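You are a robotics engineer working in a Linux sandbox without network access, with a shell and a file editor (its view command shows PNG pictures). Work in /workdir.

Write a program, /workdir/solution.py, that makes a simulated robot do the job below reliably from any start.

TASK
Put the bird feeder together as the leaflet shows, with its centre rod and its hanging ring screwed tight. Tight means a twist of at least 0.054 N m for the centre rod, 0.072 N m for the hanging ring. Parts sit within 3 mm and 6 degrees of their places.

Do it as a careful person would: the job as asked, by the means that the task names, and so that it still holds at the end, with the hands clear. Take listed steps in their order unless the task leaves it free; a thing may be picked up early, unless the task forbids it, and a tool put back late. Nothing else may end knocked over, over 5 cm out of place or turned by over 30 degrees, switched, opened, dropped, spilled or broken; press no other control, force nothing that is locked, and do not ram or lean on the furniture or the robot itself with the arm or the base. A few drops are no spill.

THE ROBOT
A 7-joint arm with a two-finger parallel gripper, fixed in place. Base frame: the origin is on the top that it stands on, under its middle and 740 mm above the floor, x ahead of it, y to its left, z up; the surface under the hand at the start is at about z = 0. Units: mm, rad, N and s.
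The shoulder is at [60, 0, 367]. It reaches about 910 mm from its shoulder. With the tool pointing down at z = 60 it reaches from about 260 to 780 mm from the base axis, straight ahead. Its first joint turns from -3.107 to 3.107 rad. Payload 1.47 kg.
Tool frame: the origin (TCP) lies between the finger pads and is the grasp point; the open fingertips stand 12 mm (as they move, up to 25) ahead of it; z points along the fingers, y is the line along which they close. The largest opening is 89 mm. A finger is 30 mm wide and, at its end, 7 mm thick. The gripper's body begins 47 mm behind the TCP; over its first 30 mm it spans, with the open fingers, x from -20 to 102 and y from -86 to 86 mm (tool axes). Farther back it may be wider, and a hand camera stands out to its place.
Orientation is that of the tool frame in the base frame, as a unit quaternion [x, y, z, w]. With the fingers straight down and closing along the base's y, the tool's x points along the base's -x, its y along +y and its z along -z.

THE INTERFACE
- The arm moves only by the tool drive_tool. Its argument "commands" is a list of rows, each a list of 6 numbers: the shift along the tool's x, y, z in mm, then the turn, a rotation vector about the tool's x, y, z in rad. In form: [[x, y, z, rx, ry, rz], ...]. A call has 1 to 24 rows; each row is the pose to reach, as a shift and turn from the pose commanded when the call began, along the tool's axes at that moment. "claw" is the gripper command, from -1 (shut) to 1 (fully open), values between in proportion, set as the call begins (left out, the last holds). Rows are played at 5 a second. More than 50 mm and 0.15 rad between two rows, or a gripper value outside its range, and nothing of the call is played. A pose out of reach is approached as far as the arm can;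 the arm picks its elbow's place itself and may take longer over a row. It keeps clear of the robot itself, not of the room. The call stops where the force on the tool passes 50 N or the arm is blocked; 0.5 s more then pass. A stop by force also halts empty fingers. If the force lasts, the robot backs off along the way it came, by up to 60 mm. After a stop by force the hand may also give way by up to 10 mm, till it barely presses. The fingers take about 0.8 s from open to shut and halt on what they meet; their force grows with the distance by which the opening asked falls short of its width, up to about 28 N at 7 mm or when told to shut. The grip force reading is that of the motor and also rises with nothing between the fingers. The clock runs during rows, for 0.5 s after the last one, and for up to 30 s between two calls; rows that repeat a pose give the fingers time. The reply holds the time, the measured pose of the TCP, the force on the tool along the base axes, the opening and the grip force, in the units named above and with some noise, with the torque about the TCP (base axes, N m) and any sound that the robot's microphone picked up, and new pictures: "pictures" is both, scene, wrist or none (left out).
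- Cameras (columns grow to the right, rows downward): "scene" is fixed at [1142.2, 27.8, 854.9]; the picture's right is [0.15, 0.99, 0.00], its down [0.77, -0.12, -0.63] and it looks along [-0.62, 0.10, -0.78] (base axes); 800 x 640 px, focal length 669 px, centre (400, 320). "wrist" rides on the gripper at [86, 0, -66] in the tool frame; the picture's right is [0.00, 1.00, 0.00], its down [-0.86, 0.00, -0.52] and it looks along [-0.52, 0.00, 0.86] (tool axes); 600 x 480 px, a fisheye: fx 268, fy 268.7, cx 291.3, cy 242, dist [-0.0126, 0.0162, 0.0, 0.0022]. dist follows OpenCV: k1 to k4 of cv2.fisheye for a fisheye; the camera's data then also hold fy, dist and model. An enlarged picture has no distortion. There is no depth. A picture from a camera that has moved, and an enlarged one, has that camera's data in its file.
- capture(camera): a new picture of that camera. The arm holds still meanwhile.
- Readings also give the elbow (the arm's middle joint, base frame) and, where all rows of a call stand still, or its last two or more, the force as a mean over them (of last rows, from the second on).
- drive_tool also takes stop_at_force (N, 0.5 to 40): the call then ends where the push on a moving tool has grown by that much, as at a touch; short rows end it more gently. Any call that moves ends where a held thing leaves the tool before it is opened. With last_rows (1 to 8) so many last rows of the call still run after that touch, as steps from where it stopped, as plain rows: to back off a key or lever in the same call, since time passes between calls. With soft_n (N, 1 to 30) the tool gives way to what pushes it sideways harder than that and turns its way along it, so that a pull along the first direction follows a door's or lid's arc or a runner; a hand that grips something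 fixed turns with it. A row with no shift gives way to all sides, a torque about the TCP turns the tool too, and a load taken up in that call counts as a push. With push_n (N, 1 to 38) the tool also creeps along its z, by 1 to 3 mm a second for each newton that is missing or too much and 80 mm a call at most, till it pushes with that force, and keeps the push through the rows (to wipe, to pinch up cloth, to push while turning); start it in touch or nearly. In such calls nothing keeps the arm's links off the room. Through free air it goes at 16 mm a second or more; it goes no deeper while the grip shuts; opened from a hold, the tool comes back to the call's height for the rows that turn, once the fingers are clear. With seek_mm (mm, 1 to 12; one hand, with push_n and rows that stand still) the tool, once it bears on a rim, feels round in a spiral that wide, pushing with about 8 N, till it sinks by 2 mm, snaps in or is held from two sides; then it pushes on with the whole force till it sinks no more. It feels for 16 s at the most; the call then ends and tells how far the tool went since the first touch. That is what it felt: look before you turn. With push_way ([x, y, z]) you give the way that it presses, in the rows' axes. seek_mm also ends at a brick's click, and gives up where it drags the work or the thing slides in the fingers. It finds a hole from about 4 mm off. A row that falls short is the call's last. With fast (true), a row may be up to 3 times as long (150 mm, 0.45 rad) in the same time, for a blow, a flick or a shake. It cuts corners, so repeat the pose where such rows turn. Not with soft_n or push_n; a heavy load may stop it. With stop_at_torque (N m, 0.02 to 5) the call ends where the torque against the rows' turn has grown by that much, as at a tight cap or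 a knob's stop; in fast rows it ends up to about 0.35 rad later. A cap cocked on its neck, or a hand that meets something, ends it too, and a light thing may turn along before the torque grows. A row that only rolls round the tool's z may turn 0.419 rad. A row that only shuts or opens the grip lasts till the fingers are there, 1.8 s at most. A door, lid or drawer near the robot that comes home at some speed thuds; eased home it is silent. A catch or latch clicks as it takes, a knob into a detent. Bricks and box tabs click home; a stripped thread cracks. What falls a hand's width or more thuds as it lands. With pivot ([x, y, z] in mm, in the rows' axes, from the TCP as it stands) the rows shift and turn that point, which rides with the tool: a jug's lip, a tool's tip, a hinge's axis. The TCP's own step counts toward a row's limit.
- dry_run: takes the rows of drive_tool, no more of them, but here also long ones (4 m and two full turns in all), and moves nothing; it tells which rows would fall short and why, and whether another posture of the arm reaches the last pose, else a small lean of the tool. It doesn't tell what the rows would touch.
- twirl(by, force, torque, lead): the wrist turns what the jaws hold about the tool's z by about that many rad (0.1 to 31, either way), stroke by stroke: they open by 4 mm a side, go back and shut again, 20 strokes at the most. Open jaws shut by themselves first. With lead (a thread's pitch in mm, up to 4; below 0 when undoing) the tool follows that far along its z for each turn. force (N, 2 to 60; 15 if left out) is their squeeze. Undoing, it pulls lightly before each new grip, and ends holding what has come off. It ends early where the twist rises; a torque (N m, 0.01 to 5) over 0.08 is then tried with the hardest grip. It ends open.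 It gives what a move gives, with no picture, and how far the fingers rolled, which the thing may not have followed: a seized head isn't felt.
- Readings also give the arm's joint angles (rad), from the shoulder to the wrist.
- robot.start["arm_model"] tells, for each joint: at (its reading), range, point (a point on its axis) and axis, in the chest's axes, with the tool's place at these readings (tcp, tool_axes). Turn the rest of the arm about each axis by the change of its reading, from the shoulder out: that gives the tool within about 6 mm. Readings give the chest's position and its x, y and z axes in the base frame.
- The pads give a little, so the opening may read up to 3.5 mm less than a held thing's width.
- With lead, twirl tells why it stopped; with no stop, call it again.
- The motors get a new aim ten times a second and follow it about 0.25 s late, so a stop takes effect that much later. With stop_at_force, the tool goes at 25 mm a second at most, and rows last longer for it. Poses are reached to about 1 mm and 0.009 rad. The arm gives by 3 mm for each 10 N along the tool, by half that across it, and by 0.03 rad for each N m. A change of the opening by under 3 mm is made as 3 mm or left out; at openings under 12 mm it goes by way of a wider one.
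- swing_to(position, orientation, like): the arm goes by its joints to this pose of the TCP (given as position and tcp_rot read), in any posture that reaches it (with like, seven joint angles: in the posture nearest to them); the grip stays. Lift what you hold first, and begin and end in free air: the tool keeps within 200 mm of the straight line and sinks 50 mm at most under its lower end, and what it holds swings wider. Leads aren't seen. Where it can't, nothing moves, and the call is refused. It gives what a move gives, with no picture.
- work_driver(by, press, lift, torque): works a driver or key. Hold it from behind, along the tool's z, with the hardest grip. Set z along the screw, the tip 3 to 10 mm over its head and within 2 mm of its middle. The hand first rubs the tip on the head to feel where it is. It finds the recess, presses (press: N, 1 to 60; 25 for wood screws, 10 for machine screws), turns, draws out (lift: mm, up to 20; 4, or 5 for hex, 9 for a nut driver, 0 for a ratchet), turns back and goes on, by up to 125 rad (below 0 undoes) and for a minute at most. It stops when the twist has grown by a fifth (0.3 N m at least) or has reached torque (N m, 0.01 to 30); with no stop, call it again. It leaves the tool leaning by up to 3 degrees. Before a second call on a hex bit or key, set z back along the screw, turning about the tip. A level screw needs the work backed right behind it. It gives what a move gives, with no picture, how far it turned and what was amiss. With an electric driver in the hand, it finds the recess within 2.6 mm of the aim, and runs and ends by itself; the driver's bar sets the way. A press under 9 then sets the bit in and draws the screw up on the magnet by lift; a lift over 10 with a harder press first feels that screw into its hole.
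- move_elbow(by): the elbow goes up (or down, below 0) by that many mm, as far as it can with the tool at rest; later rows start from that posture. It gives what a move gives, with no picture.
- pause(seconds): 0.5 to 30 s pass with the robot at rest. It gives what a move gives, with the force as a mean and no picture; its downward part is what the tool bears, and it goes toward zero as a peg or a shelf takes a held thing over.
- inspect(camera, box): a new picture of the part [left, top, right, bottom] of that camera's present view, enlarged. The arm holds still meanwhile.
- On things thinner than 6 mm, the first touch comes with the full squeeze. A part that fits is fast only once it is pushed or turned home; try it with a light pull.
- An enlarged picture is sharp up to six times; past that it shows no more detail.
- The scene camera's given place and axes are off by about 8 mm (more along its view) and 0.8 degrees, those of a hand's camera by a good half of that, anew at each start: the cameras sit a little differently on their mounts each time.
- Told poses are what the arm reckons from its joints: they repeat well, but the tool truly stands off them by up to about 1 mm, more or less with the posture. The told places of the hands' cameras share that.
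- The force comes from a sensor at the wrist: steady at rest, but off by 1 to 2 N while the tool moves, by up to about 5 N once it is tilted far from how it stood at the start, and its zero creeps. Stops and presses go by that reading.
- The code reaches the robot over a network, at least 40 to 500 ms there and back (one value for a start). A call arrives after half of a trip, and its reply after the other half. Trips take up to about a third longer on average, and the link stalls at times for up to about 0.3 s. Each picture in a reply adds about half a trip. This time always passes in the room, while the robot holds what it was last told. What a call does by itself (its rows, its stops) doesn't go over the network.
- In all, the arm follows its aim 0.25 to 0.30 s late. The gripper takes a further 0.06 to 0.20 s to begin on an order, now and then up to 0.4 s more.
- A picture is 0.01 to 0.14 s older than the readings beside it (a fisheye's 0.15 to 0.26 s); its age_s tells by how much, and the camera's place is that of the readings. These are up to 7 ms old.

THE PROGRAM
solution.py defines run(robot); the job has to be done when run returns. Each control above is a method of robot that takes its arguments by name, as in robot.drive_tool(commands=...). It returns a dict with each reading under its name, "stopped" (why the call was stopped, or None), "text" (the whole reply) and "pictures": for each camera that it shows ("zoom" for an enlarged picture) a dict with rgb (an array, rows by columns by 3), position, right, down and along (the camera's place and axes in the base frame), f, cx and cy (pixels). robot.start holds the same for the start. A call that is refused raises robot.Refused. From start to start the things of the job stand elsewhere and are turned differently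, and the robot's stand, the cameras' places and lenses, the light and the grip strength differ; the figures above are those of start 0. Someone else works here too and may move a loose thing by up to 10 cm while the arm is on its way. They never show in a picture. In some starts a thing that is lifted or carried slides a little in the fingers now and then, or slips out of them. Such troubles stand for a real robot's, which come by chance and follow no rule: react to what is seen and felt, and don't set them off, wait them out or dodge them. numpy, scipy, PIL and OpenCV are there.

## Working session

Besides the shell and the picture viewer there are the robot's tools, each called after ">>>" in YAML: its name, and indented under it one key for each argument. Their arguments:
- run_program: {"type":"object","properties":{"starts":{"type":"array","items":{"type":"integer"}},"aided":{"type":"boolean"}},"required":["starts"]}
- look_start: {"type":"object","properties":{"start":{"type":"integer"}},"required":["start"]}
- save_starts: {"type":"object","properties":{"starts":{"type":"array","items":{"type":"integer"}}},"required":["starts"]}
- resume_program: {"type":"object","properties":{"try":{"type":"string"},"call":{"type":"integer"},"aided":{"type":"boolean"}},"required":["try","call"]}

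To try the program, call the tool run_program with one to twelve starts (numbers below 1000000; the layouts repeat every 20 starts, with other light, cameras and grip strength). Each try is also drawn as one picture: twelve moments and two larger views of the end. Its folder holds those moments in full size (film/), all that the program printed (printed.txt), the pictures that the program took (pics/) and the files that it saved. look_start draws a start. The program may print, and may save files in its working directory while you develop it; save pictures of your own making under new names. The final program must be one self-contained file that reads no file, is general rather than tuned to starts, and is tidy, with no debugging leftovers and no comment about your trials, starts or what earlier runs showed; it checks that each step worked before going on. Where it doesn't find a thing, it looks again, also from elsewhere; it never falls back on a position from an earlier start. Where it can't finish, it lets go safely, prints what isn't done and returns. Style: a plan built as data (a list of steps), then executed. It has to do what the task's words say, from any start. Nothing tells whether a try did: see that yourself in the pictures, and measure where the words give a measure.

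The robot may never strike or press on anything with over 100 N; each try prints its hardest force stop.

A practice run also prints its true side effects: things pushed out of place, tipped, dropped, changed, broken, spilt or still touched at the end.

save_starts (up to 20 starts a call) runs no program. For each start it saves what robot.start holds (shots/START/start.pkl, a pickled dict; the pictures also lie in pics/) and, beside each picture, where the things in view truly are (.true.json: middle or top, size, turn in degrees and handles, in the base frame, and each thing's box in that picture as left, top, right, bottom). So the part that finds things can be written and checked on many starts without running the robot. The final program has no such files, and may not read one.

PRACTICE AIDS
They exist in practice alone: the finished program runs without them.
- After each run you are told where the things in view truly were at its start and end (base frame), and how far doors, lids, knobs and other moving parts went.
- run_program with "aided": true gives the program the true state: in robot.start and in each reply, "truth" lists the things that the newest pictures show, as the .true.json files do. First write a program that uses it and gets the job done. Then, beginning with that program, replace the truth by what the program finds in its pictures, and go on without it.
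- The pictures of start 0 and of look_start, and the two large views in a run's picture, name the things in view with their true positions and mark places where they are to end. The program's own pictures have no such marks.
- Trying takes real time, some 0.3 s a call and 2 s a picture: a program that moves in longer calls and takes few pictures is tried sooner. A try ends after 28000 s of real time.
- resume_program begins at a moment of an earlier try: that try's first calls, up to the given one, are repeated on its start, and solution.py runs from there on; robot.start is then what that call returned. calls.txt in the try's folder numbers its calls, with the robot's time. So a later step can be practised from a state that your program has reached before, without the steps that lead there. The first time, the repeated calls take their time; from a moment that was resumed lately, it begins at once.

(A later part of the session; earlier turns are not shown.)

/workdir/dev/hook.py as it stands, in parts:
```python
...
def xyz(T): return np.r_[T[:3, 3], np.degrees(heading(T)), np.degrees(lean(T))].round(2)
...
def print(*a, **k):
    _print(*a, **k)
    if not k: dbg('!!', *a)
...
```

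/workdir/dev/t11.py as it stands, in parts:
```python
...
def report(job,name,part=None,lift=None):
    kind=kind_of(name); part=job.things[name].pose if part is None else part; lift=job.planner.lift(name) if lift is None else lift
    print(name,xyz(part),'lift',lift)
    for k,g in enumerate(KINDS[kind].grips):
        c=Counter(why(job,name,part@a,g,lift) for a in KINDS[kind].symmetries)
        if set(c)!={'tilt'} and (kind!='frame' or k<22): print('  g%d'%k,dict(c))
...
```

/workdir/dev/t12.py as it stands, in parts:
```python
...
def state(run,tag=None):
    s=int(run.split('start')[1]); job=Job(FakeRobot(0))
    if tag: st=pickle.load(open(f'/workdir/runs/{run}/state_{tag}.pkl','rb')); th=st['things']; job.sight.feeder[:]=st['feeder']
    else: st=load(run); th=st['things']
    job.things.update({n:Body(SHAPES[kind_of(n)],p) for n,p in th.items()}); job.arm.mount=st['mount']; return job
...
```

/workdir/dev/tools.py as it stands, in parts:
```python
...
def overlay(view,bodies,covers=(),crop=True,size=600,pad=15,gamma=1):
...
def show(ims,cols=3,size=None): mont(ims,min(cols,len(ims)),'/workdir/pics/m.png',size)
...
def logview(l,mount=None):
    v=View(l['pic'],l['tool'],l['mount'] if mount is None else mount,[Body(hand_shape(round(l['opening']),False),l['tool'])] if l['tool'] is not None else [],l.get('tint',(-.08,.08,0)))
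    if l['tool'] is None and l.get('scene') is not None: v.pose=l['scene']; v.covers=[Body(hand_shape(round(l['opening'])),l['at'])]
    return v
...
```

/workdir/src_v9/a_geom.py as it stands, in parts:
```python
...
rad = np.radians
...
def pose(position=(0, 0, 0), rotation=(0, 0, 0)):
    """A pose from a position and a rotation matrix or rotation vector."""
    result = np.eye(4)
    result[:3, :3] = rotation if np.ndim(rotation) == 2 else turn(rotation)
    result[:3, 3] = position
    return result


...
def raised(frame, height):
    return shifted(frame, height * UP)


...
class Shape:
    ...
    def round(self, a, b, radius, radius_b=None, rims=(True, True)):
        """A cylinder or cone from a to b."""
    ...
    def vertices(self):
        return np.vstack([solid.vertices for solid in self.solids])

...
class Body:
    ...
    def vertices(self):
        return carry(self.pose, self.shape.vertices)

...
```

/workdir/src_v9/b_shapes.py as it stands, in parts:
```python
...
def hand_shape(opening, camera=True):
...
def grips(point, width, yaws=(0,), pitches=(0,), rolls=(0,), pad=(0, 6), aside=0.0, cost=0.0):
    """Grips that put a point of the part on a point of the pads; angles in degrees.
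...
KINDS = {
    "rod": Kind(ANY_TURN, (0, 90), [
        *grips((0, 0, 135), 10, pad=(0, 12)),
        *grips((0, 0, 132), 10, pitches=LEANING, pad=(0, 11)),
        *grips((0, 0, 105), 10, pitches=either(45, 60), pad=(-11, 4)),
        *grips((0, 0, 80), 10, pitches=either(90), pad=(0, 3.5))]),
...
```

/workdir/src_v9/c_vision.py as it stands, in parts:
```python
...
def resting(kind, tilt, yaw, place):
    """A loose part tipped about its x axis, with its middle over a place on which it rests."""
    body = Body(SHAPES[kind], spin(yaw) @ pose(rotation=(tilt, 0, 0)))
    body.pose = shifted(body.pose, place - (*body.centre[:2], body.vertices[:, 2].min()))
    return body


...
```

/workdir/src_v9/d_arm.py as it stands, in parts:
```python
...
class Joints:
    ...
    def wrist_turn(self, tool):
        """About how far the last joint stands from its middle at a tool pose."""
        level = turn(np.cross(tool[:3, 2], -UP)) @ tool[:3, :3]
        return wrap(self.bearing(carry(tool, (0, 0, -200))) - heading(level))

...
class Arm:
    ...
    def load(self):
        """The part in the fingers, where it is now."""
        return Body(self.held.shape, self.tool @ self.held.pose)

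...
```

```bash
cd /workdir; cat src/e_sight.py; cat dev/t87.py; cat dev/t12.py
```

```text
# ---------------------------------------------------------------- finding the things

# Where to look first for the things around the feeder base: in its frame, and how far around.
AROUND_BASE = {"rack": ((220, -90, 0), 90), "tray": ((-260, -20, 0), 90), "leaflet": ((0, 200, 0), 130)}

# How far a fit may be expected to shift and turn a thing.
FLAT = (3, 3, 0.2, 0.001, 0.001, 0.03)
SLIGHT = (1.5, 1.5, 0.5, 0.001, 0.001, 0.012)
SEATED = (0.6, 0.6, 0.6, 0.008, 0.008, 0.015)
IN_PADS = (1.5, 1.5, 0.3, 0.02, 0.02, 0.02)
ON_PADS = (1.5, 1.5, 0.3, 0.002, 0.002, 0.02)

# Shares of a part's outline that the pictures bear out: it is worth a closer look, it counts as seen, a search ends.
LIKELY, SHOWN, SURE = 0.5, 0.6, 0.68

# A search that finds nothing for sure is made anew from other sides, and over another radius.
SEARCHES = (((1.0, -1.0), 180), ((0.3, -1.7), 250), ((1.7, -0.3), 210))


def kind_of(name):
    return name.split()[0]


def recognise(view):
    """The base, the trays and the leaflet where one picture shows them, or None."""
    def shown(body):
        return support(body, [view], within=2)

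    bases = [search(Body(SHAPES["base"], pose(spot)), [view], 60, np.pi / 4, finest=2) for spot in green_spots(view)]
    for base in sorted(bases, key=shown, reverse=True):
        guesses = [{name: search(Body(SHAPES[name], base.pose @ spin(side) @ pose(place)), [view], reach, 0.25, finest=3)
                    for name, (place, reach) in AROUND_BASE.items()} for side in QUARTERS]
        found = max(guesses, key=lambda guess: sum(map(shown, guess.values())))
        dbg("recognise", "%.2f" % shown(base), xyz(base.pose), ["%.2f" % shown(body) for body in found.values()])
        if shown(base) > 0.5 and np.mean([shown(body) for body in found.values()]) > 0.5:
            return dict(found, base=base)
    return None


def guesses(kind, body, views):
    """Poses to try for a part that was seen at one: the same, end for end, at rest close by, and turned."""
    length = body.lengthwise
    yield from (body, turned(body, body.centre, np.pi * unit(np.cross(length, UP))))
    for tilt in KINDS[kind].tilts[::-1]:
        yield from hunt(kind, views, body.centre * (1, 1, 0) + 3 * UP, 40, rad(tilt))[:2]
    for twist in (np.pi * UP, 0.5 * length, -0.5 * length, np.pi * length, 0.2 * UP, -0.2 * UP):
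        yield turned(body, body.centre, twist)


class Sight:
    """Looks for the things and keeps their places up to date. feeder names the parts that are in place."""

    def __init__(self, arm, space):
        self.arm, self.space, self.things = arm, space, space.things
        self.feeder, self.mistaken, self.fruitless = ["base"], [], 0

    def viewpoint(self, point, distance, side, pitch, earlier):
        """A free tool pose from which the hand camera faces a point, apart from earlier views."""
        joints, eye, ahead = self.arm.joints, self.arm.mount[:3, 3], self.arm.mount[:3, 2]
        options = itertools.product(np.arange(-2.0, 2.01, 0.25), (-0.3, 0, 0.25, 0.5, 0.75, 1.0), (1.0, 1.3, 1.7))
        screens = [self.things[name] for name in ("leaflet", "stand")]
        for turned, tilt, scale in sorted(options, key=lambda o: abs(o[0] - side) + 1.5 * abs(o[1] - pitch) + 2 * o[2]):
            axes = pointing_down(joints.bearing(point) + turned, tilt)
            tool = pose(point - axes @ (eye + scale * distance * ahead), axes)
            if any(unit(point - view.eye) @ axes @ ahead > np.cos(0.42) for view in earlier):
                continue
            angles = joints.solve(tool)
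            if (angles is not None and joints.strain(angles) < 0.25
                    and not any(body.hides(point[None], carry(tool, eye))[0] for body in screens)
                    and self.space.free(tool, angles, WIDEST, 25)):
                return tool
        raise Trouble("no viewpoint is in reach")

    def views(self, points, distance, margin, sides, pitch, slack=0.0):
        """Pictures of some points from several sides, which agree with each other to about slack."""
        views, middle = [], (points.min(0) + points.max(0)) / 2
        for side in sides if self.arm.angles[6] * sides[0] < 0 else sides[::-1]:
            self.space.travel(self.viewpoint(middle, distance, side, pitch, views))
            if self.arm.held:
                self.arm.rest()
            else:
                self.arm.fingers(WIDEST)
            views.append(self.arm.look(points, margin))
            views[-1].slack = slack
        return views

    def views_afar(self, points, margin, sides=(1.0, -1.0)):
        """Two pictures of a wide area."""
        return self.views(points, 370, margin, sides, 0.25, slack=0.8)

    def covers(self, *names):
        """All that may hide the named things."""
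        return self.space.others(*names) + ([self.arm.load] if self.arm.held else [])

    def shows(self, name, body, views):
        """How well the pictures bear out a part's outline and colour, from 0 to 1."""
        colour = colouring(body, views, kind_of(name))[0]
        return support(body, views, self.covers(name)) * min(0.4 + 2 * colour, 1)

    # The first look round

    def sketch(self):
        """Places the base, the trays and the leaflet roughly. As the room isn't known yet, the hand only rises for this."""
        arm = self.arm
        for height in (420, 490):
            arm.line(raised(arm.tool, max(height - arm.tool[2, 3], 0)), rest=2)
            scene = View(arm.robot.capture(camera="scene")["pictures"]["scene"], covers=[arm.hand])
            found = recognise(scene) or recognise(arm.view(arm.robot.capture(camera="wrist")["pictures"]["wrist"]))
            if found:
                self.things.update(found, room=Body(SHAPES["room"], found["rack"].pose))
                for kind, holders in HOLDERS.items():
                    for number, holder in enumerate(holders, 1):
                        self.things[f"{kind} {number}"] = Body(SHAPES[kind], found["rack"].pose @ holder)
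                return scene
        raise Trouble("the feeder base and the trays were not found")

    def calibrate(self):
        """Finds how the hand camera really sits, from pictures of the base all around.

        The base's x is taken away from the robot, so that the panes that are hardest to reach come first.
        """
        base, mount, views, apparent = self.things["base"], self.arm.mount, [], []
        way = -1 if self.arm.angles[6] > 0 else 1
        for side, pitch, reach in ((1.9, 0, 60), (0.7, 0.5, 20), (-0.5, 0, 20), (-1.9, 0, 20)):
            views += self.views(base.vertices, 230, reach, [way * side], pitch)
            base = at_best_range(search(base, views[-1:], reach, 0.08), views[-1], 18)
            base = refine(base, views[-1:], (5, 5, 5, 0.01, 0.01, 0.03), windows=(2, 1.5, 1, 1))
            dbg("base view %.2f" % support(base, views[-1:]), xyz(base.pose))
            if support(base, views[-1:]) < 0.5:
                raise Trouble("the feeder base is not where it was seen")
            apparent.append(base.pose)
            base = Body(base.shape, level(base.pose))

        def unpack(numbers):
            return mount @ nudge(numbers[:6], (6,) * 3 + (0.01,) * 3), base.pose @ nudge(numbers[6:], (9, 9, 0.15, 0, 0, 0.03))

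        def placed(numbers):
            camera, place = unpack(numbers)
            return [view.pose @ inv(view.tool @ camera) @ place for view in views]

        numbers = fit_outlines([(base.shape, view, ()) for view in views], placed, 12, (1.0, 1.5, 1.0, 1.0, 0.8, 0.8), apparent)
        dbg("calibrated", np.array([support(Body(base.shape, at), [view], within=0.9) for at, view in zip(placed(numbers), views)]), xyz(unpack(numbers)[1]))
        if min(support(Body(base.shape, at), [view], within=0.9) for at, view in zip(placed(numbers), views)) < 0.6:
            raise Trouble("the pictures of the feeder base do not agree")
        self.arm.mount, place = unpack(numbers)
        table = sample(views[1].colours(), views[1].project(base.centre + 108 * around(UP, 60)))
        self.arm.tint = np.median(table, 0) * (1, 1, 0)
        shift = (place - self.things["base"].pose)[:3, 3] * (1, 1, 0)
        for body in self.space.others("base", *FIXED):
            body.pose = shifted(body.pose, shift)
        outward = self.arm.joints.bearing(place[:3, 3])
        self.things["base"].pose = level(place) @ spin(min(QUARTERS, key=lambda side: abs(wrap(heading(place) + side - outward))))

    def survey(self):
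        """Finds the base, the trays, the leaflet and the parts."""
        scene = self.sketch()
        self.calibrate()
        for tray in ("rack", "tray"):
            views = self.relocate(tray, 60)
            names = [step.name for step in PLAN[::-1] if (kind_of(step.name) in HOLDERS) == (tray == "rack")]
            lost = [name for name in names if name not in self.things or self.near(name, self.things[name].pose, views)[0] < SHOWN]
            dbg("survey", tray, xyz(self.things[tray].pose), "lost", lost)
            for name in lost:
                self.things.pop(name, None)
            for name in lost:
                shown, body = self.spot(name, views, self.things[tray].centre, 230)
                if shown > LIKELY:
                    self.things[name] = body
        measured = [self.things["base"], *self.space.others("base", "leaflet", *FIXED)]
        register(scene, Body(Group(measured), measured[0].pose), 60)
        self.things["leaflet"] = search(self.things["leaflet"], [scene], 35, 0.08, finest=2)
        self.arm.scene = scene

    # The base and the trays

    def members(self, guide):
        return self.feeder if guide == "base" else [guide]

    def whole(self, guide):
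        """The feeder as far as it is built, or a tray, as one body."""
        return Body(Group([self.things[name] for name in self.members(guide)]), self.things[guide].pose)

    def follow(self, guide, views):
        """The pose in which the feeder or a tray appears in pictures, or None if it is not about where it was."""
        body, covers = self.whole(guide), self.covers(*self.members(guide))
        if len(borne_out(body, views, covers)) < 30:
            return body.pose
        seen, shown = refit(body, views, SLIGHT, covers, 6, 0.05)
        dbg("follow", guide, "%.2f" % shown, (xyz(seen.pose) - xyz(body.pose))[:4])
        if shown < 0.42:
            return None
        self.space.move(guide, seen.pose)
        return seen.pose

    def relocate(self, guide, reach=110.0):
        """Looks for the feeder or a tray from two sides, and once more over a wider area if in doubt; returns the pictures."""
        for reach, enough in ((reach, SHOWN), (130, LIKELY)):
            body = self.whole(guide)
            views = self.views_afar(body.vertices, reach)
            fits = [refine(search(body, views, part, part / 300), views, FLAT) for part in (reach / 2, reach)]
            shown, seen = max(((support(fit, views, within=1.2), fit) for fit in fits), key=score)
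            dbg("relocate", guide, "%.2f" % shown, xyz(seen.pose), [round(support(fit, views, within=1.2), 2) for fit in fits])
            if shown > enough:
                self.space.move(guide, seen.pose)
                return views
        raise Trouble(f"the {guide} was not found")

    # The parts

    def near(self, name, place, views):
        """How well a part shows very near a pose, upright or leaning in a holder; and the part as it is seen there."""
        body, covers, wobble = Body(SHAPES[kind_of(name)], place), self.covers(name), KINDS[kind_of(name)].wobble
        fits = []
        for angle in {0, wobble, -wobble}:
            seen = refine(turned(body, carry(place, 9 * UP), angle * place[:3, 0]), views, SEATED, covers)
            fits.append((support(seen, views, covers) - 0.1 * (angle != 0), seen))
        return max(fits, key=score)

    def above(self, name, place, views, reach):
        """The same for a part that may not have sunk all the way down to the pose."""
        lifted = best_of([Body(SHAPES[kind_of(name)], place)], views, self.covers(name), np.outer(np.arange(2, reach), UP), 1.0)
        down, up = (self.near(name, at, views) for at in (place, lifted.pose))
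        dbg("above", name, "%.2f" % down[0], (down[1].pose - place)[:3, 3], "%.2f" % up[0], (up[1].pose - place)[2, 3].round(1))
        return up if up[0] > down[0] + 0.12 else down

    def fit_loose(self, name, body, views, reach):
        """How well a loose part shows, and the part: standing on the floor under it, or else leaning."""
        covers, length = self.covers(name), KINDS[kind_of(name)].length
        if length and lean(body.pose) > np.pi / 2:
            body = Body(body.shape, body.pose @ upended(length))
        leaning = lean_into_place(body, views, covers, reach)
        fits = [(self.shows(name, leaning, views) - 0.08, leaning)] if lean(leaning.pose) > 0.06 else []
        for start in (body, leaning):
            if lean(start.pose) < 0.3:
                standing = Body(body.shape, level(start.pose, self.space.floor_at(start.centre)))
                standing = refine(search(standing, views, reach, 0.25, covers), views, FLAT, covers)
                standing.pose = level(standing.pose, self.space.floor_at(standing.centre))
                fits.append((self.shows(name, standing, views), standing))
        best = max(fits, key=score)[1]
        return self.shows(name, best, views), best

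    def doubt(self, shown, body):
        """A sighting counts for less where one like it has proved false."""
        return shown - 0.15 * sum(other.shape is body.shape and alike(body, other) for other in self.mistaken), body

    def spot(self, name, views, middle, reach, best=(0, None)):
        """The best sighting of a part whose place isn't known. The holders come first, and what could not rest so last."""
        kind, bare = kind_of(name), [view.without(self.covers(name)) for view in views]
        for holder in (self.things["rack"].pose @ holder for holder in HOLDERS.get(kind, ())):
            if self.space.vacant(kind, holder, name):
                shown, body = self.near(name, holder, views)
                best = max(best, self.doubt(shown + 0.12, body), key=score)
        for tilt in KINDS[kind].tilts:
            if best[0] < (0.62 if tilt and kind not in HOLDERS else 0.8):
                for body in hunt(kind, bare, middle * (1, 1, 0) + 3 * UP, reach, rad(tilt)):
                    if best[0] < 0.8:
                        shown, body = self.fit_loose(name, body, bare, 9)
                        dbg("  loose %.2f" % shown, xyz(body.pose), self.space.steady(name, body))
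                        best = max(best, self.doubt(shown * (1 if self.space.steady(name, body) else 0.6), body), key=score)
        dbg("spot", name, "%.2f" % best[0], best[1] and xyz(best[1].pose))
        return best

    def find(self, step, place):
        """Looks for a part around a place, then all over the work: in its seat, in a holder or loose."""
        name, best, (sides, radius) = step.name, (0, None), SEARCHES[self.fruitless % len(SEARCHES)]
        middles = sorted((self.things[guide].centre for guide in GUIDES), key=lambda middle: norm(middle - place))
        for middle in (place, *middles):
            middle = middle * (1, 1, 0) + 20 * UP
            views = self.views_afar(middle + radius * around(UP, 8), 20, sides)
            for guide in GUIDES:
                if norm(self.things[guide].centre - middle) < 220 and self.follow(guide, views) is None:
                    self.relocate(guide)
            seat = self.things["base"].pose @ step.seat
            turns = np.arange(0, np.pi, 0.2) if name == "ring" else [0]
            finds = [self.above(name, seat @ spin(angle), views, step.mouth - seat[2, 3]) for angle in turns]
            best = max([best, *(self.doubt(*find) for find in finds if find[0] > SHOWN)], key=score)
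            best = self.spot(name, views, middle, radius + 30, best)
            if best[0] > SURE:
                break
        self.fruitless += best[0] < SURE
        if best[0] < LIKELY:
            self.mistaken.clear()
            raise Trouble("the part was not found")
        self.things[name] = best[1]

    def keep(self, name, shown, body, complaint):
        """Notes a part's place if it shows well enough there, and else forgets it."""
        if shown < SHOWN:
            raise Trouble(complaint, self.forget(name))
        self.things[name] = body

    def forget(self, name):
        """Gives up a part's place as false; returns where that was."""
        self.mistaken.append(self.things.pop(name))
        return self.mistaken[-1].centre

    def study(self, name):
        """Measures a part that lies or leans, from three sides and close by. A pose in which it could not rest counts less."""
        body, best, covers = self.things[name], (0, None), self.covers(name)
        views = self.views(body.vertices, 220, 25, (1.5, 0.0, -1.5), 0.1, slack=0.6)
        for count, guess in enumerate(guesses(kind_of(name), body, views)):
            seen = by_its_ends(self.fit_loose(name, guess, views, 8)[1], views, covers)
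            best = max(best, (support(seen, views, covers) - 0.15 * (not self.space.steady(name, seen)), seen), key=score)
            dbg("study", name, "%.2f" % support(seen, views, covers), xyz(seen.pose), seen.centre, self.space.steady(name, seen))
            if count and best[0] > 0.86:
                break
        self.keep(name, *best, "the part is not where it was seen")

    def confirm(self, name):
        """Measures a part from where the hand hovers over it. A standing pane shows edge on: what bears it tells more."""
        body, guide = self.things[name], self.space.bearer(self.things[name].centre)
        if guide and body.shape.clear and lean(body.pose) < 0.2:
            return self.check(name, guide, inv(self.things[guide].pose) @ body.pose, 3)
        views = [self.arm.look(body.vertices, 14)]
        seen, shown = refit(body, views, FLAT, self.covers(name), 5, 0.06)
        dbg("confirm", name, "%.2f" % shown, (xyz(seen.pose) - xyz(body.pose))[:4])
        self.keep(name, shown, seen, "the part is not where it was seen")

    def check(self, name, guide, seat, reach):
        """Looks whether a part stands at a pose in the guide's frame, or above it."""
        views = [self.arm.look(self.things[name].vertices, 20), self.arm.look(self.whole(guide).vertices, 10)]
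        frame = self.follow(guide, views)
        if frame is None:
            views = self.relocate(guide)
            frame = self.things[guide].pose
        shown, seen = self.above(name, frame @ seat, views, reach)
        seen.pose = self.things[guide].pose @ inv(frame) @ seen.pose
        self.keep(name, shown, seen, "the part does not show in its place")

    def side_view(self, guide, frame):
        """The fixed camera's view of the part in the fingers, set right by the feeder or the tray under it."""
        points = self.arm.load.vertices
        under = guide and Body(self.whole(guide).shape, frame)
        if under:
            points = np.r_[points, under.vertices[norm((under.vertices - points.mean(0))[:, :2], axis=1) < 110]]
        view = self.arm.watch(points, 15)
        if under:
            register(view, under, 6, self.covers(*self.members(guide)))
            dbg("side view %.2f" % support(under, [view], self.covers(*self.members(guide))), carry(inv(view.pose), under.centre) - carry(inv(self.arm.scene.pose), under.centre), 1000 * turn_of(inv(view.pose) @ self.arm.scene.pose))
        view.slack = 0.7 if under else 2.0
        return view

    def measure_load(self, views, grip, doubted=False):
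        """Measures how the part sits in the fingers, where it may have slid or rolled; tells whether it shows there."""
        load, covers = self.arm.load, self.space.others()
        freedom = ON_PADS if load.shape.flat else IN_PADS
        pads = pose(carry(load.pose, grip.point), self.arm.tool[:3, :3] @ turn((np.pi / 2, 0, 0)))
        for reach, swing in ((8, 0.2), (25, 1.2)):
            rivals = [search(load, views, reach, swing, covers, pads, 0.7), load]
            for k, axis in itertools.product((0, 1), np.eye(3)):
                pivot, axis = carry(rivals[k].pose, grip.point), rivals[k].pose[:3, :3] @ axis
                if abs(axis @ pads[:3, 2]) < 0.3 and not load.shape.flat:
                    rolls = [turned(rivals[k], pivot, angle * axis) for angle in grid(swing, 0.025)]
                    rivals[k] = best_of(rolls, views, covers, np.zeros((1, 3)), 1.0)
            slides = np.r_[np.outer(either(4, 8, 12), UP), np.outer(either(2.5, 5, 8), unit(np.cross(pads[:3, 2], UP)))]
            rivals += [Body(load.shape, shifted(load.pose, slide)) for slide in slides]
            seen, shown = best_fit(load, rivals, views, freedom, covers, pads, 4 if doubted else 12)
            if shown > 0.7:
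                break
        dbg("load %.2f" % shown, (inv(pads) @ seen.pose @ inv(load.pose) @ pads)[:3, 3], np.degrees(turn_of(inv(pads) @ seen.pose @ inv(load.pose) @ pads)), ["%.2f/%d" % (support(seen, [view], covers), len(borne_out(seen, [view], covers))) for view in views])
        if shown > 0.5:
            self.arm.hold(load.shape, seen.pose)
        return shown > 0.5

    def review(self):
        """Looks at the finished feeder from three sides; names the parts that do not show in their places."""
        views = self.views(self.whole("base").vertices, 330, 15, (1.7, 0.0, -1.7), 0.5)
        if self.follow("base", views) is None:
            return list(self.feeder)
        hits = {name: borne_out(self.things[name], views, self.covers(name), 1.5) for name in self.feeder}
        dbg("review", {name: (len(hit), round(hit.mean(), 2) if len(hit) else 0) for name, hit in hits.items()})
        return [name for name, hit in hits.items() if len(hit) > 30 and hit.mean() < 0.3]
from t12 import *
run='030_start151'; L=load(run); job=state(run,'washer')
for i,v in enumerate(L['views']):
    if i>125 and 'ring' in v['things'] and lean(v['things']['ring'])>1: last=i; break
print(last); job.things['ring'].pose=L['views'][last+3]['things']['ring']
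report(job,'ring')
V=[logview(L['views'][i]) for i in (last,last+1,last+2)]
show([overlay(v,[job.things['ring']],size=500,pad=100) for v in V])
from t11 import *
def state(run,tag=None):
    s=int(run.split('start')[1]); job=Job(FakeRobot(0))
    if tag: st=pickle.load(open(f'/workdir/runs/{run}/state_{tag}.pkl','rb')); th=st['things']; job.sight.feeder[:]=st['feeder']
    else: st=load(run); th=st['things']
    job.things.update({n:Body(SHAPES[kind_of(n)],p) for n,p in th.items()}); job.arm.mount=st['mount']; return job
if __name__=='__main__':
    job=state('017_start1'); report(job,'post 4'); report(job,'perch 2')
    job=state('017_start5'); step=PLAN[6]; report(job,'pane 1',job.things['base'].pose@step.seat,102*UP)
    print(xyz(job.things['leaflet'].pose),xyz(job.things['base'].pose))
```

```bash
cd /workdir/dev; cat t11.py; cat > t87.py <<'EOF'
from t12 import *
run='030_start151'; L=load(run); job=state(run,'washer')
job.things['ring'].pose=L['views'][135]['things']['ring']
print(xyz(job.things['ring'].pose), job.things['ring'].centre, job.things['ring'].vertices[:,2].min())
print(list(job.things))
report(job,'ring')
V=[logview(L['views'][i]) for i in (135,136,137)]
show([overlay(v,[job.things['ring']],size=500,pad=100) for v in V])
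EOF
timeout 300 python3 t87.py | head -70; grep -n "ring" ../runs/030_start151/dbg.log | grep -v "above\|loose" | tail -40 | cut -c1-170
```

```text
from t7 import *
from collections import Counter
def why(job,name,part,grip,lift):
    P=job.planner; tool,wide=part@grip.tool,grip.opening
    if tool[2,2]>-.45: return 'tilt'
    if abs(P.joints.wrist_turn(tool))>WRIST_LIMIT: return 'wrist'
    checks=[(tool,wide,.7),(shifted(tool,lift),grip.width,3),(backed(tool,HOVER),wide,5),(tool,grip.width,.7)]+[(shifted(tool,h*unit(lift)),grip.width,2) for h in np.arange(12,norm(lift),20)]+[(backed(tool,d),wide,2) for d in (15,35)]
    for k,(at,o,m) in enumerate(checks):
        b=Body(hand_shape(round(o)),at)
        if b.vertices[:,2].min()<m: return 'table'
        for n,other in job.things.items():
            need=m+ROUGHLY_KNOWN.get(n,0)
            if n!=name and gap_between(b,other,need)<need: return '%s@%d'%(n,k)
    post=[P.joints.solve(at) for at,_,_ in checks[:3]]
    if any(a is None for a in post): return 'ik'+''.join('x' if a is None else '-' for a in post)
    if not all(job.space.links_clear(a,5) for a in post): return 'links'
    if np.ptp(post,axis=0).max()>.9: return 'ptp'
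    return 'ok'
def report(job,name,part=None,lift=None):
    kind=kind_of(name); part=job.things[name].pose if part is None else part; lift=job.planner.lift(name) if lift is None else lift
    print(name,xyz(part),'lift',lift)
    for k,g in enumerate(KINDS[kind].grips):
        c=Counter(why(job,name,part@a,g,lift) for a in KINDS[kind].symmetries)
        if set(c)!={'tilt'} and (kind!='frame' or k<22): print('  g%d'%k,dict(c))
if __name__=='__main__':
    job=nominal(int(sys.argv[1])); name=sys.argv[2]
    for step in PLAN:
        if step.name==name: break
        job.things[step.name].pose=job.things['base'].pose@step.seat
    print({n:xyz(b.pose)[[0,1,3]] for n,b in job.things.items() if n in ('base','rack','tray','leaflet')})
    report(job,name)
    if len(sys.argv)>3: report(job,name,job.things['base'].pose@step.seat,(step.mouth-step.seat[2,3]+20)*UP)
[ 711.81 -123.02   16.42  113.25  108.39] [ 731.   -115.      9.51] 0.6668822575195499
['stand', 'mast', 'rack', 'tray', 'leaflet', 'base', 'room', 'ring', 'rod 1', 'cone', 'post 1', 'post 2', 'post 3', 'post 4', 'pane 1', 'pane 2', 'pane 3', 'pane 4', 'perch 1', 'perch 2', 'perch 3', 'perch 4', 'frame', 'roof', 'washer']
ring [ 711.81 -123.02   16.42  113.25  108.39] lift [ 0.  0. 15.]
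  g64 {'tilt': 1, 'table': 1}
  g65 {'wrist': 1, 'tilt': 1}
  g66 {'tilt': 1, 'table': 1}
  g67 {'wrist': 1, 'tilt': 1}
  g68 {'tilt': 1, 'tray@0': 1}
  g69 {'wrist': 1, 'tilt': 1}
  g70 {'tilt': 1, 'tray@0': 1}
  g71 {'wrist': 1, 'tilt': 1}
981:#730 p208 study ring 0.44 [ 718.97 -124.91   29.3   119.76  130.76] [ 732.5  -115.3    14.99] False
982:#730 p208 study ring 0.78 [ 711.62 -123.18   18.84  118.23  104.11] [ 730.77 -113.95   13.5 ] True
983:#730 p208 study ring 0.48 [ 709.81 -103.77   12.6    71.35   94.87] [ 730.36 -111.14   10.73] True
984:#730 p208 study ring 0.29 [ 718.12 -118.45  -16.    163.95    0.  ] [ 718.12 -118.45    5.91] True
985:#730 p208 study ring 0.53 [ 737.08 -110.3    -0.9   -22.54   10.31] [ 739.21 -113.59   20.66] True
986:#730 p208 study ring 0.57 [ 747.47 -105.5   -11.35  146.57   33.87] [ 737.08 -111.91    6.85] True
987:#730 p208 study ring 0.54 [ 744.18 -105.4    -9.15  116.86   29.24] [ 735.54 -111.72    9.97] True
988:#730 p208 study ring 0.42 [ 738.68 -114.44  -15.    -36.34    0.  ] [ 738.68 -114.44    6.91] True
989:#730 p208 study ring 0.42 [ 735.97 -114.7   -13.    160.48    0.  ] [ 735.97 -114.7     8.91] True
990:#730 p208 study ring 0.53 [ 747.09 -106.88   -9.72  116.24   34.28] [ 736.   -112.3     8.39] True
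991:#730 p208 !! ring: no grip is in reach
1013:#736 p210 spot ring 0.47 [ 725.89 -127.94    4.    176.65    0.  ]
1035:#742 p212 spot ring 0.53 [ 727.08 -136.77   14.68  164.34  104.74]
1058:#748 p214 spot ring 0.53 [ 727.08 -136.77   14.68  164.34  104.74]
1082:#754 p216 spot ring 0.53 [ 727.08 -136.77   14.68  164.34  104.74]
1083:#763 p219 study ring 0.51 [ 716.32 -131.46   17.31  137.37  104.55] [ 731.31 -116.45   11.8 ] True
1084:#763 p219 study ring 0.51 [750.99 -90.66   0.1  146.76  67.51] [ 739.14 -107.07    8.48] True
1085:#763 p219 study ring 0.86 [ 711.34 -123.     18.16  119.31  105.53] [ 730.54 -114.2    12.29] True
1086:#763 p219 !! ring: no grip is in reach
1108:#769 p221 spot ring 0.51 [ 729.76 -137.55   19.41  160.34  111.75]
1130:#775 p223 spot ring 0.54 [ 744.8  -111.81   22.85  -81.51  101.73]
1153:#781 p225 spot ring 0.54 [ 744.8  -111.81   22.85  -81.51  101.73]
1177:#787 p227 spot ring 0.54 [ 744.8  -111.81   22.85  -81.51  101.73]
1178:#796 p230 study ring 0.50 [ 743.43 -110.09   15.28  -71.32  105.1 ] [ 723.96 -118.37    9.58] True
1179:#796 p230 study ring 0.75 [ 711.27 -122.65   18.94  -63.37  106.71] [ 730.57 -114.42   12.64] True
1180:#796 p230 study ring 0.77 [ 711.4  -122.38   19.3   112.92  107.76] [ 730.86 -114.84   12.62] True
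1181:#796 p230 study ring 0.48 [ 709.15 -104.52   12.48   73.8    94.35] [ 730.03 -110.96   10.82] True
1182:#796 p230 study ring 0.45 [ 742.16 -110.05   -6.68    6.03   16.11] [ 736.35 -111.84   14.38] True
1183:#796 p230 study ring 0.76 [ 711.47 -122.4    19.25  112.32  108.  ] [ 730.9  -114.86   12.48] True
1184:#796 p230 study ring 0.43 [ 741.97 -108.26   10.37  -63.25   87.85] [ 722.15 -117.57   11.19] True
1185:#796 p230 study ring 0.50 [ 745.13 -110.45   18.76  -68.97  113.12] [ 725.51 -115.07   10.15] True
1186:#796 p230 study ring 0.49 [ 743.48 -110.2    15.39  108.71  105.22] [ 723.97 -118.35    9.64] True
1187:#796 p230 study ring 0.47 [ 743.42 -109.75   15.45  -69.41  104.67] [ 724.1  -118.48    9.9 ] True
1188:#796 p230 study ring 0.42 [ 742.45 -109.76   12.81  -70.11   89.63] [ 721.82 -117.15   12.96] True
1189:#796 p230 !! ring: no grip is in reach
1212:#802 p232 spot ring 0.52 [ 738.29 -112.75    4.     -8.26    0.  ]
1235:#808 p234 spot ring 0.56 [ 740.81 -108.53   -0.65  146.32   18.49]
1259:#814 p236 spot ring 0.56 [ 740.81 -108.53   -0.65  146.32   18.49]
1283:#820 p238 spot ring 0.56 [ 740.81 -108.53   -0.65  146.32   18.49]
1293:<run_path>.Trouble: the ring could not be fitted
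```

View /workdir/pics/m.png

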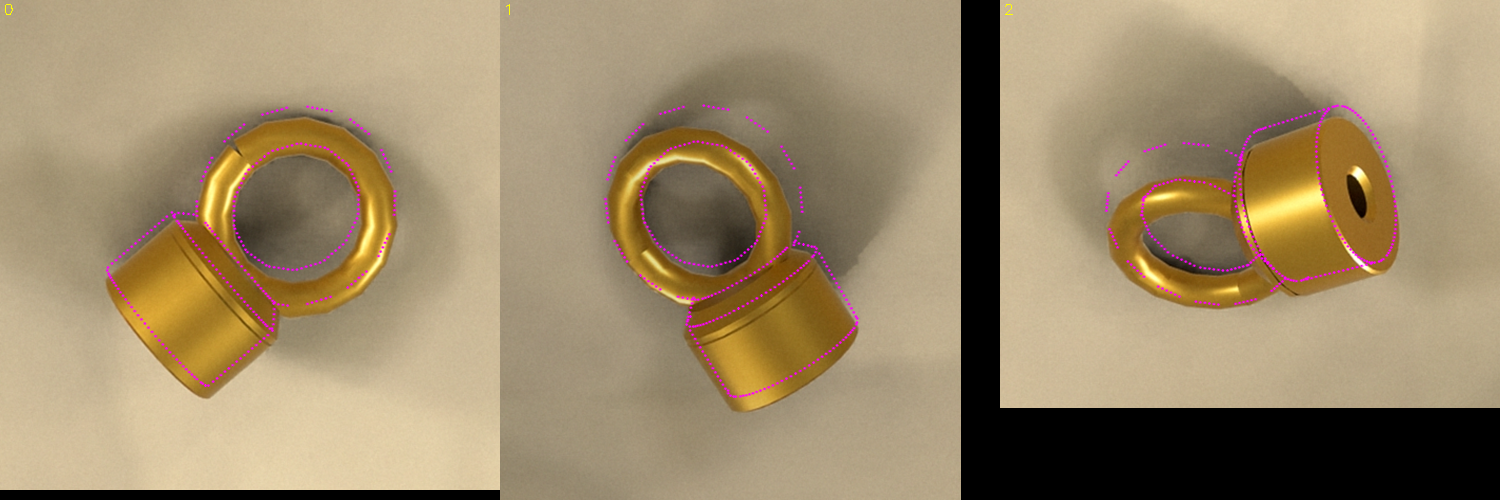

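```bash
cd /workdir/dev; cat > t87.py <<'EOF'
from t12 import *
run='030_start151'; L=load(run); job=state(run,'washer')
for i in (138,139,140,141,142,143,144,145,146):
    t=L['views'][i]['things']
    if 'ring' in t: print(i, xyz(t['ring']))
P=L['views'][135]['things']['ring']
for dz in (2.0,2.4,3):
    job.things['ring'].pose=raised(P,dz)
    print(xyz(job.things['ring'].pose), job.things['ring'].centre, job.things['ring'].vertices[:,2].min())
    report(job,'ring')
    for k in range(64,72):
        g=KINDS['ring'].grips[k]
        for a in KINDS['ring'].symmetries:
            t=job.things['ring'].pose@a@g.tool
            if t[2,2]<-.45: print(k, np.round(t[2,2],2), np.round(job.arm.joints.wrist_turn(t),2), Body(hand_shape(round(g.opening)),t).vertices[:,2].min().round(1), Body(hand_shape(round(g.width)),t).vertices[:,2].min().round(1))
print(resting('ring',rad(108),0,np.array([0,0,4.])).centre, xyz(resting('ring',rad(108),0,np.array([0,0,4.])).pose))
EOF
timeout 300 python3 t87.py | head -90; cat t19.py; grep -n "def resting" -A12 ../src/c_vision.py; grep -n "def pointing_down" -A8 ../src/a_geom.py
```

```text
146 [ 711.66 -121.06   14.31  120.29  107.46]
[ 711.81 -123.02   18.42  113.25  108.39] [ 731.   -115.     11.51] 2.66688225751955
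ring [ 711.81 -123.02   18.42  113.25  108.39] lift [ 0.  0. 15.]
  g64 {'tilt': 1, 'table': 1}
  g65 {'wrist': 1, 'tilt': 1}
  g66 {'tilt': 1, 'table': 1}
  g67 {'wrist': 1, 'tilt': 1}
  g68 {'tilt': 1, 'ikxxx': 1}
  g69 {'wrist': 1, 'tilt': 1}
  g70 {'tilt': 1, 'tray@0': 1}
  g71 {'wrist': 1, 'tilt': 1}
64 -0.49 -0.43 -36.5 -36.5
65 -0.49 2.71 -9.2 -9.5
66 -0.55 -0.44 -13.3 -13.3
67 -0.55 2.71 5.6 5.3
68 -0.66 -0.45 3.2 3.2
69 -0.66 2.69 6.0 5.6
70 -0.99 -0.54 4.4 3.6
71 -0.99 2.6 4.4 3.6
[ 711.81 -123.02   18.82  113.25  108.39] [ 731.   -115.     11.91] 3.0668822575195485
ring [ 711.81 -123.02   18.82  113.25  108.39] lift [ 0.  0. 15.]
  g64 {'tilt': 1, 'table': 1}
  g65 {'wrist': 1, 'tilt': 1}
  g66 {'tilt': 1, 'table': 1}
  g67 {'wrist': 1, 'tilt': 1}
  g68 {'tilt': 1, 'ikxxx': 1}
  g69 {'wrist': 1, 'tilt': 1}
  g70 {'tilt': 1, 'tray@3': 1}
  g71 {'wrist': 1, 'tilt': 1}
64 -0.49 -0.43 -36.1 -36.1
65 -0.49 2.71 -8.8 -9.1
66 -0.55 -0.44 -12.9 -12.9
67 -0.55 2.71 6.0 5.7
68 -0.66 -0.45 3.6 3.6
69 -0.66 2.69 6.4 6.0
70 -0.99 -0.54 4.8 4.0
71 -0.99 2.6 4.8 4.0
[ 711.81 -123.02   19.42  113.25  108.39] [ 731.   -115.     12.51] 3.66688225751955
ring [ 711.81 -123.02   19.42  113.25  108.39] lift [ 0.  0. 15.]
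  g64 {'tilt': 1, 'table': 1}
  g65 {'wrist': 1, 'tilt': 1}
  g66 {'tilt': 1, 'table': 1}
  g67 {'wrist': 1, 'tilt': 1}
  g68 {'tilt': 1, 'ikxxx': 1}
  g69 {'wrist': 1, 'tilt': 1}
  g70 {'tilt': 1, 'tray@3': 1}
  g71 {'wrist': 1, 'tilt': 1}
64 -0.49 -0.43 -35.5 -35.5
65 -0.49 2.71 -8.2 -8.5
66 -0.55 -0.44 -12.3 -12.3
67 -0.55 2.71 6.6 6.3
68 -0.66 -0.45 4.2 4.2
69 -0.66 2.69 7.0 6.6
70 -0.99 -0.54 5.4 4.6
71 -0.99 2.6 5.4 4.6
[ 0.    0.   12.71] [ -0.    20.84  19.48   0.   108.  ]
from t16 import *
# Monte-Carlo of displaced parts
run=sys.argv[1]; rng=np.random.default_rng(int(sys.argv[2])); names=sys.argv[3].split(','); N=int(sys.argv[4])
for name in names:
  kind=kind_of(name)
  for tilt in KINDS[kind].tilts:
    out=[]
    for n in range(N):
        job=state(run,'survey'); relabel(job)
        for k,H in HOLDERS.items():
            for j,h in enumerate(H,1): job.things[f'{k} {j}']=Body(SHAPES[k],job.things['rack'].pose@h)
        home=job.things[name].centre
        for _ in range(3000):
            p=home*(1,1,0)+np.r_[rng.uniform(-120,120,2),0]; b=resting(kind,rad(tilt),rng.uniform(0,6.28),p+job.space.floor_at(p)*UP)
            loc=carry(inv(job.things['rack'].pose),b.vertices)
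            if loc[:,1].min()>-80 and job.space.clear(Body(b.shape,raised(b.pose,4)),3.5,[name]): break
        else: out.append('noplace'); continue
        step=upto(job,name); job.things[name]=b; c=b.centre; t=time.time(); r=solve(job,step)
        ok=r[-1][0] not in 'NL'
        out.append(('%d'%len(r) if ok else 'X%s(%.0f,%.0f,%.0f)'%('L'*(r[-1][0]=='L'),c[0],c[1],np.degrees(heading(b.pose))))+('[%.0fs]'%(time.time()-t) if time.time()-t>20 else ''))
    print(run[-1],name,tilt,*out,flush=True)
332:def resting(kind, tilt, yaw, place):
333-    """A loose part tipped about its x axis, with its middle over a place on which it rests."""
334-    body = Body(SHAPES[kind], spin(yaw) @ pose(rotation=(tilt, 0, 0)))
335-    body.pose = shifted(body.pose, place - (*body.centre[:2], body.vertices[:, 2].min()))
336-    return body
337-
338-
339-def hunt(kind, views, middle, reach, tilt):
340-    """The likeliest places of a loose part within reach of a point."""
341-    shape, step = SHAPES[kind], 4.0
342-    shifts, finds = plane_grid((reach, reach), step).reshape(-1, 3), []
343-    period = 2 * np.pi if tilt else 2 * np.pi / len(KINDS[kind].turns)
344-    for yaw in np.arange(0, period, min(1.6 * step / shape.radius, 0.5)):
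120:def pointing_down(yaw, pitch=0.0, roll=0.0):
121-    """Tool axes with x along yaw; roll swings the fingers about that line, pitch toward it."""
122-    return turn((0, 0, yaw)) @ np.diag([1.0, -1, -1]) @ turn((roll, 0, 0)) @ turn((0, pitch, 0))
123-
124-
125-class Solid:
126-    """A convex lump: its bounding planes and points along its edges."""
127-
128-    def __init__(self, vertices):
```

```bash
cd /workdir; sed -n 40,56p runs/030_start162/calls.log | cut -c1-260; grep -h "start thread" runs/0{25,26,28,29,30}_*/dbg.log | awk '{print $5}' | sort | uniq -c; for d in runs/0{25,26,28,29,30}_*; do echo -n "$(basename $d): "; grep -h "plan rod\|start thread" $d/dbg.log | head -2 | awk '{printf "%s %s %s %s %s %s %s | ", $1,$3,$4,$5,$6,$7,$8}'; echo; done | grep -v "grip 0 " | head -30
```

```text
40 inspect {'camera': 'wrist', 'box': [182, 151, 386, 356]} pic 12
41 inspect {'camera': 'scene', 'box': [204, 200, 425, 421]} pic 13
42 drive_tool {} 2 [ 0.21  0.37 -0.34 -0.   -0.    0.  ] -> 102.7 [341.3, -338.8, 189.0] f [0.1, 0.8, -0.1] m [-0.11, 0.04, -0.05] gap 10.1 q [-0.95  0.09 -0.06  2.42  0.75  0.64 -1.9 ] [] 5.8s
43 drive_tool {'stop_at_force': 8.0} 23 [-14.32  -0.11  30.8    0.    -0.     0.  ] -> 107.8 [340.8, -338.7, 162.5] f [-0.1, 1.1, 0.9] m [-0.04, 0.04, -0.03] gap 10.1 q [-0.95  0.16 -0.05  2.42  0.83  0.59 -1.98] ["stopped in row 22: the force on the tool chan
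44 drive_tool {'stop_at_force': 12} 15 [ 4.1  -5.22  2.69 -0.59 -0.    1.27] -> 112.0 [343.1, -332.7, 162.5] f [-1.4, 2.4, 0.8] m [-0.12, -0.11, -0.01] gap 10.1 q [ 0.15  0.19 -0.81  2.65  0.78 -0.05 -0.35] ["stopped in row 15: the force on the tool changed by
45 drive_tool {'claw': -0.550561797752809} 2 [0. 0. 0. 0. 0. 0.] -> 113.3 [343.1, -332.8, 162.5] f [0.0, 0.5, -0.5] m [-0.09, -0.02, -0.01] gap 19.6 q [ 0.14  0.19 -0.81  2.65  0.78 -0.05 -0.36] ['mean force: [-0.29, 1.03, 0.13]'] 1.5s
46 drive_tool {} 4 [  0.14   0.71 -25.57   0.    -0.     0.  ] -> 114.8 [337.9, -323.6, 185.4] f [-0.1, 0.6, -0.5] m [-0.1, -0.03, 0.0] gap 19.6 q [ 0.81  0.2  -1.49  2.7   0.72  0.04 -0.29] [] 1.2s
47 drive_tool {} 5 [  0.    -0.02 -36.97  -0.    -0.     0.  ] -> 116.6 [329.9, -311.0, 219.6] f [0.1, 0.4, -0.3] m [-0.07, -0.01, -0.01] gap 19.6 q [ 1.27  0.39 -1.94  2.72  0.86  0.24 -0.37] ['mean force: [-0.05, 0.76, -0.39]'] 1.4s
48 inspect {'camera': 'wrist', 'box': [234, 199, 320, 286]} pic 14
49 inspect {'camera': 'wrist', 'box': [186, 132, 380, 326]} pic 15
      5 10
      1 12
      5 14
    100 15
      3 9
025_start45: #26 plan rod 1 final grip 3 | #44 start thread 9 [-0.7 -0.6 0. | 
025_start49: #26 plan rod 1 final grip 3 | #44 start thread 10 [-0.1 -0.9 -2.1] | 
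026_start62: #26 plan rod 1 final grip 3 | #44 start thread 15 [-3.6 3. 3.8] | 
026_start69: #26 plan rod 1 final grip 3 | #43 start thread 12 [-0.8 -0.5 1. | 
026_start73: #26 plan rod 1 final grip 3 | #44 start thread 10 [ 0. -1.1 | 
028_start125: #26 plan rod 1 final grip 3 | #44 start thread 9 [ 0.2 -0.3 | 
029_start145: #26 plan rod 1 final grip 3 | #44 start thread 10 [-1.7 -2.2 3.6] | 
029_start149: #26 plan rod 1 final grip 3 | #44 start thread 10 [-2. 0.2 -0.1] | 
029_start153: #26 plan rod 1 final grip 3 | #30 plan rod 1 final grip 3 | 
030_start162: #26 plan rod 1 final grip 3 | #44 start thread 15 [-1.4 2.4 0.8] | 
030_start165: #26 plan rod 1 final grip 3 | #44 start thread 9 [-0.5 0.4 0.1] | 
```

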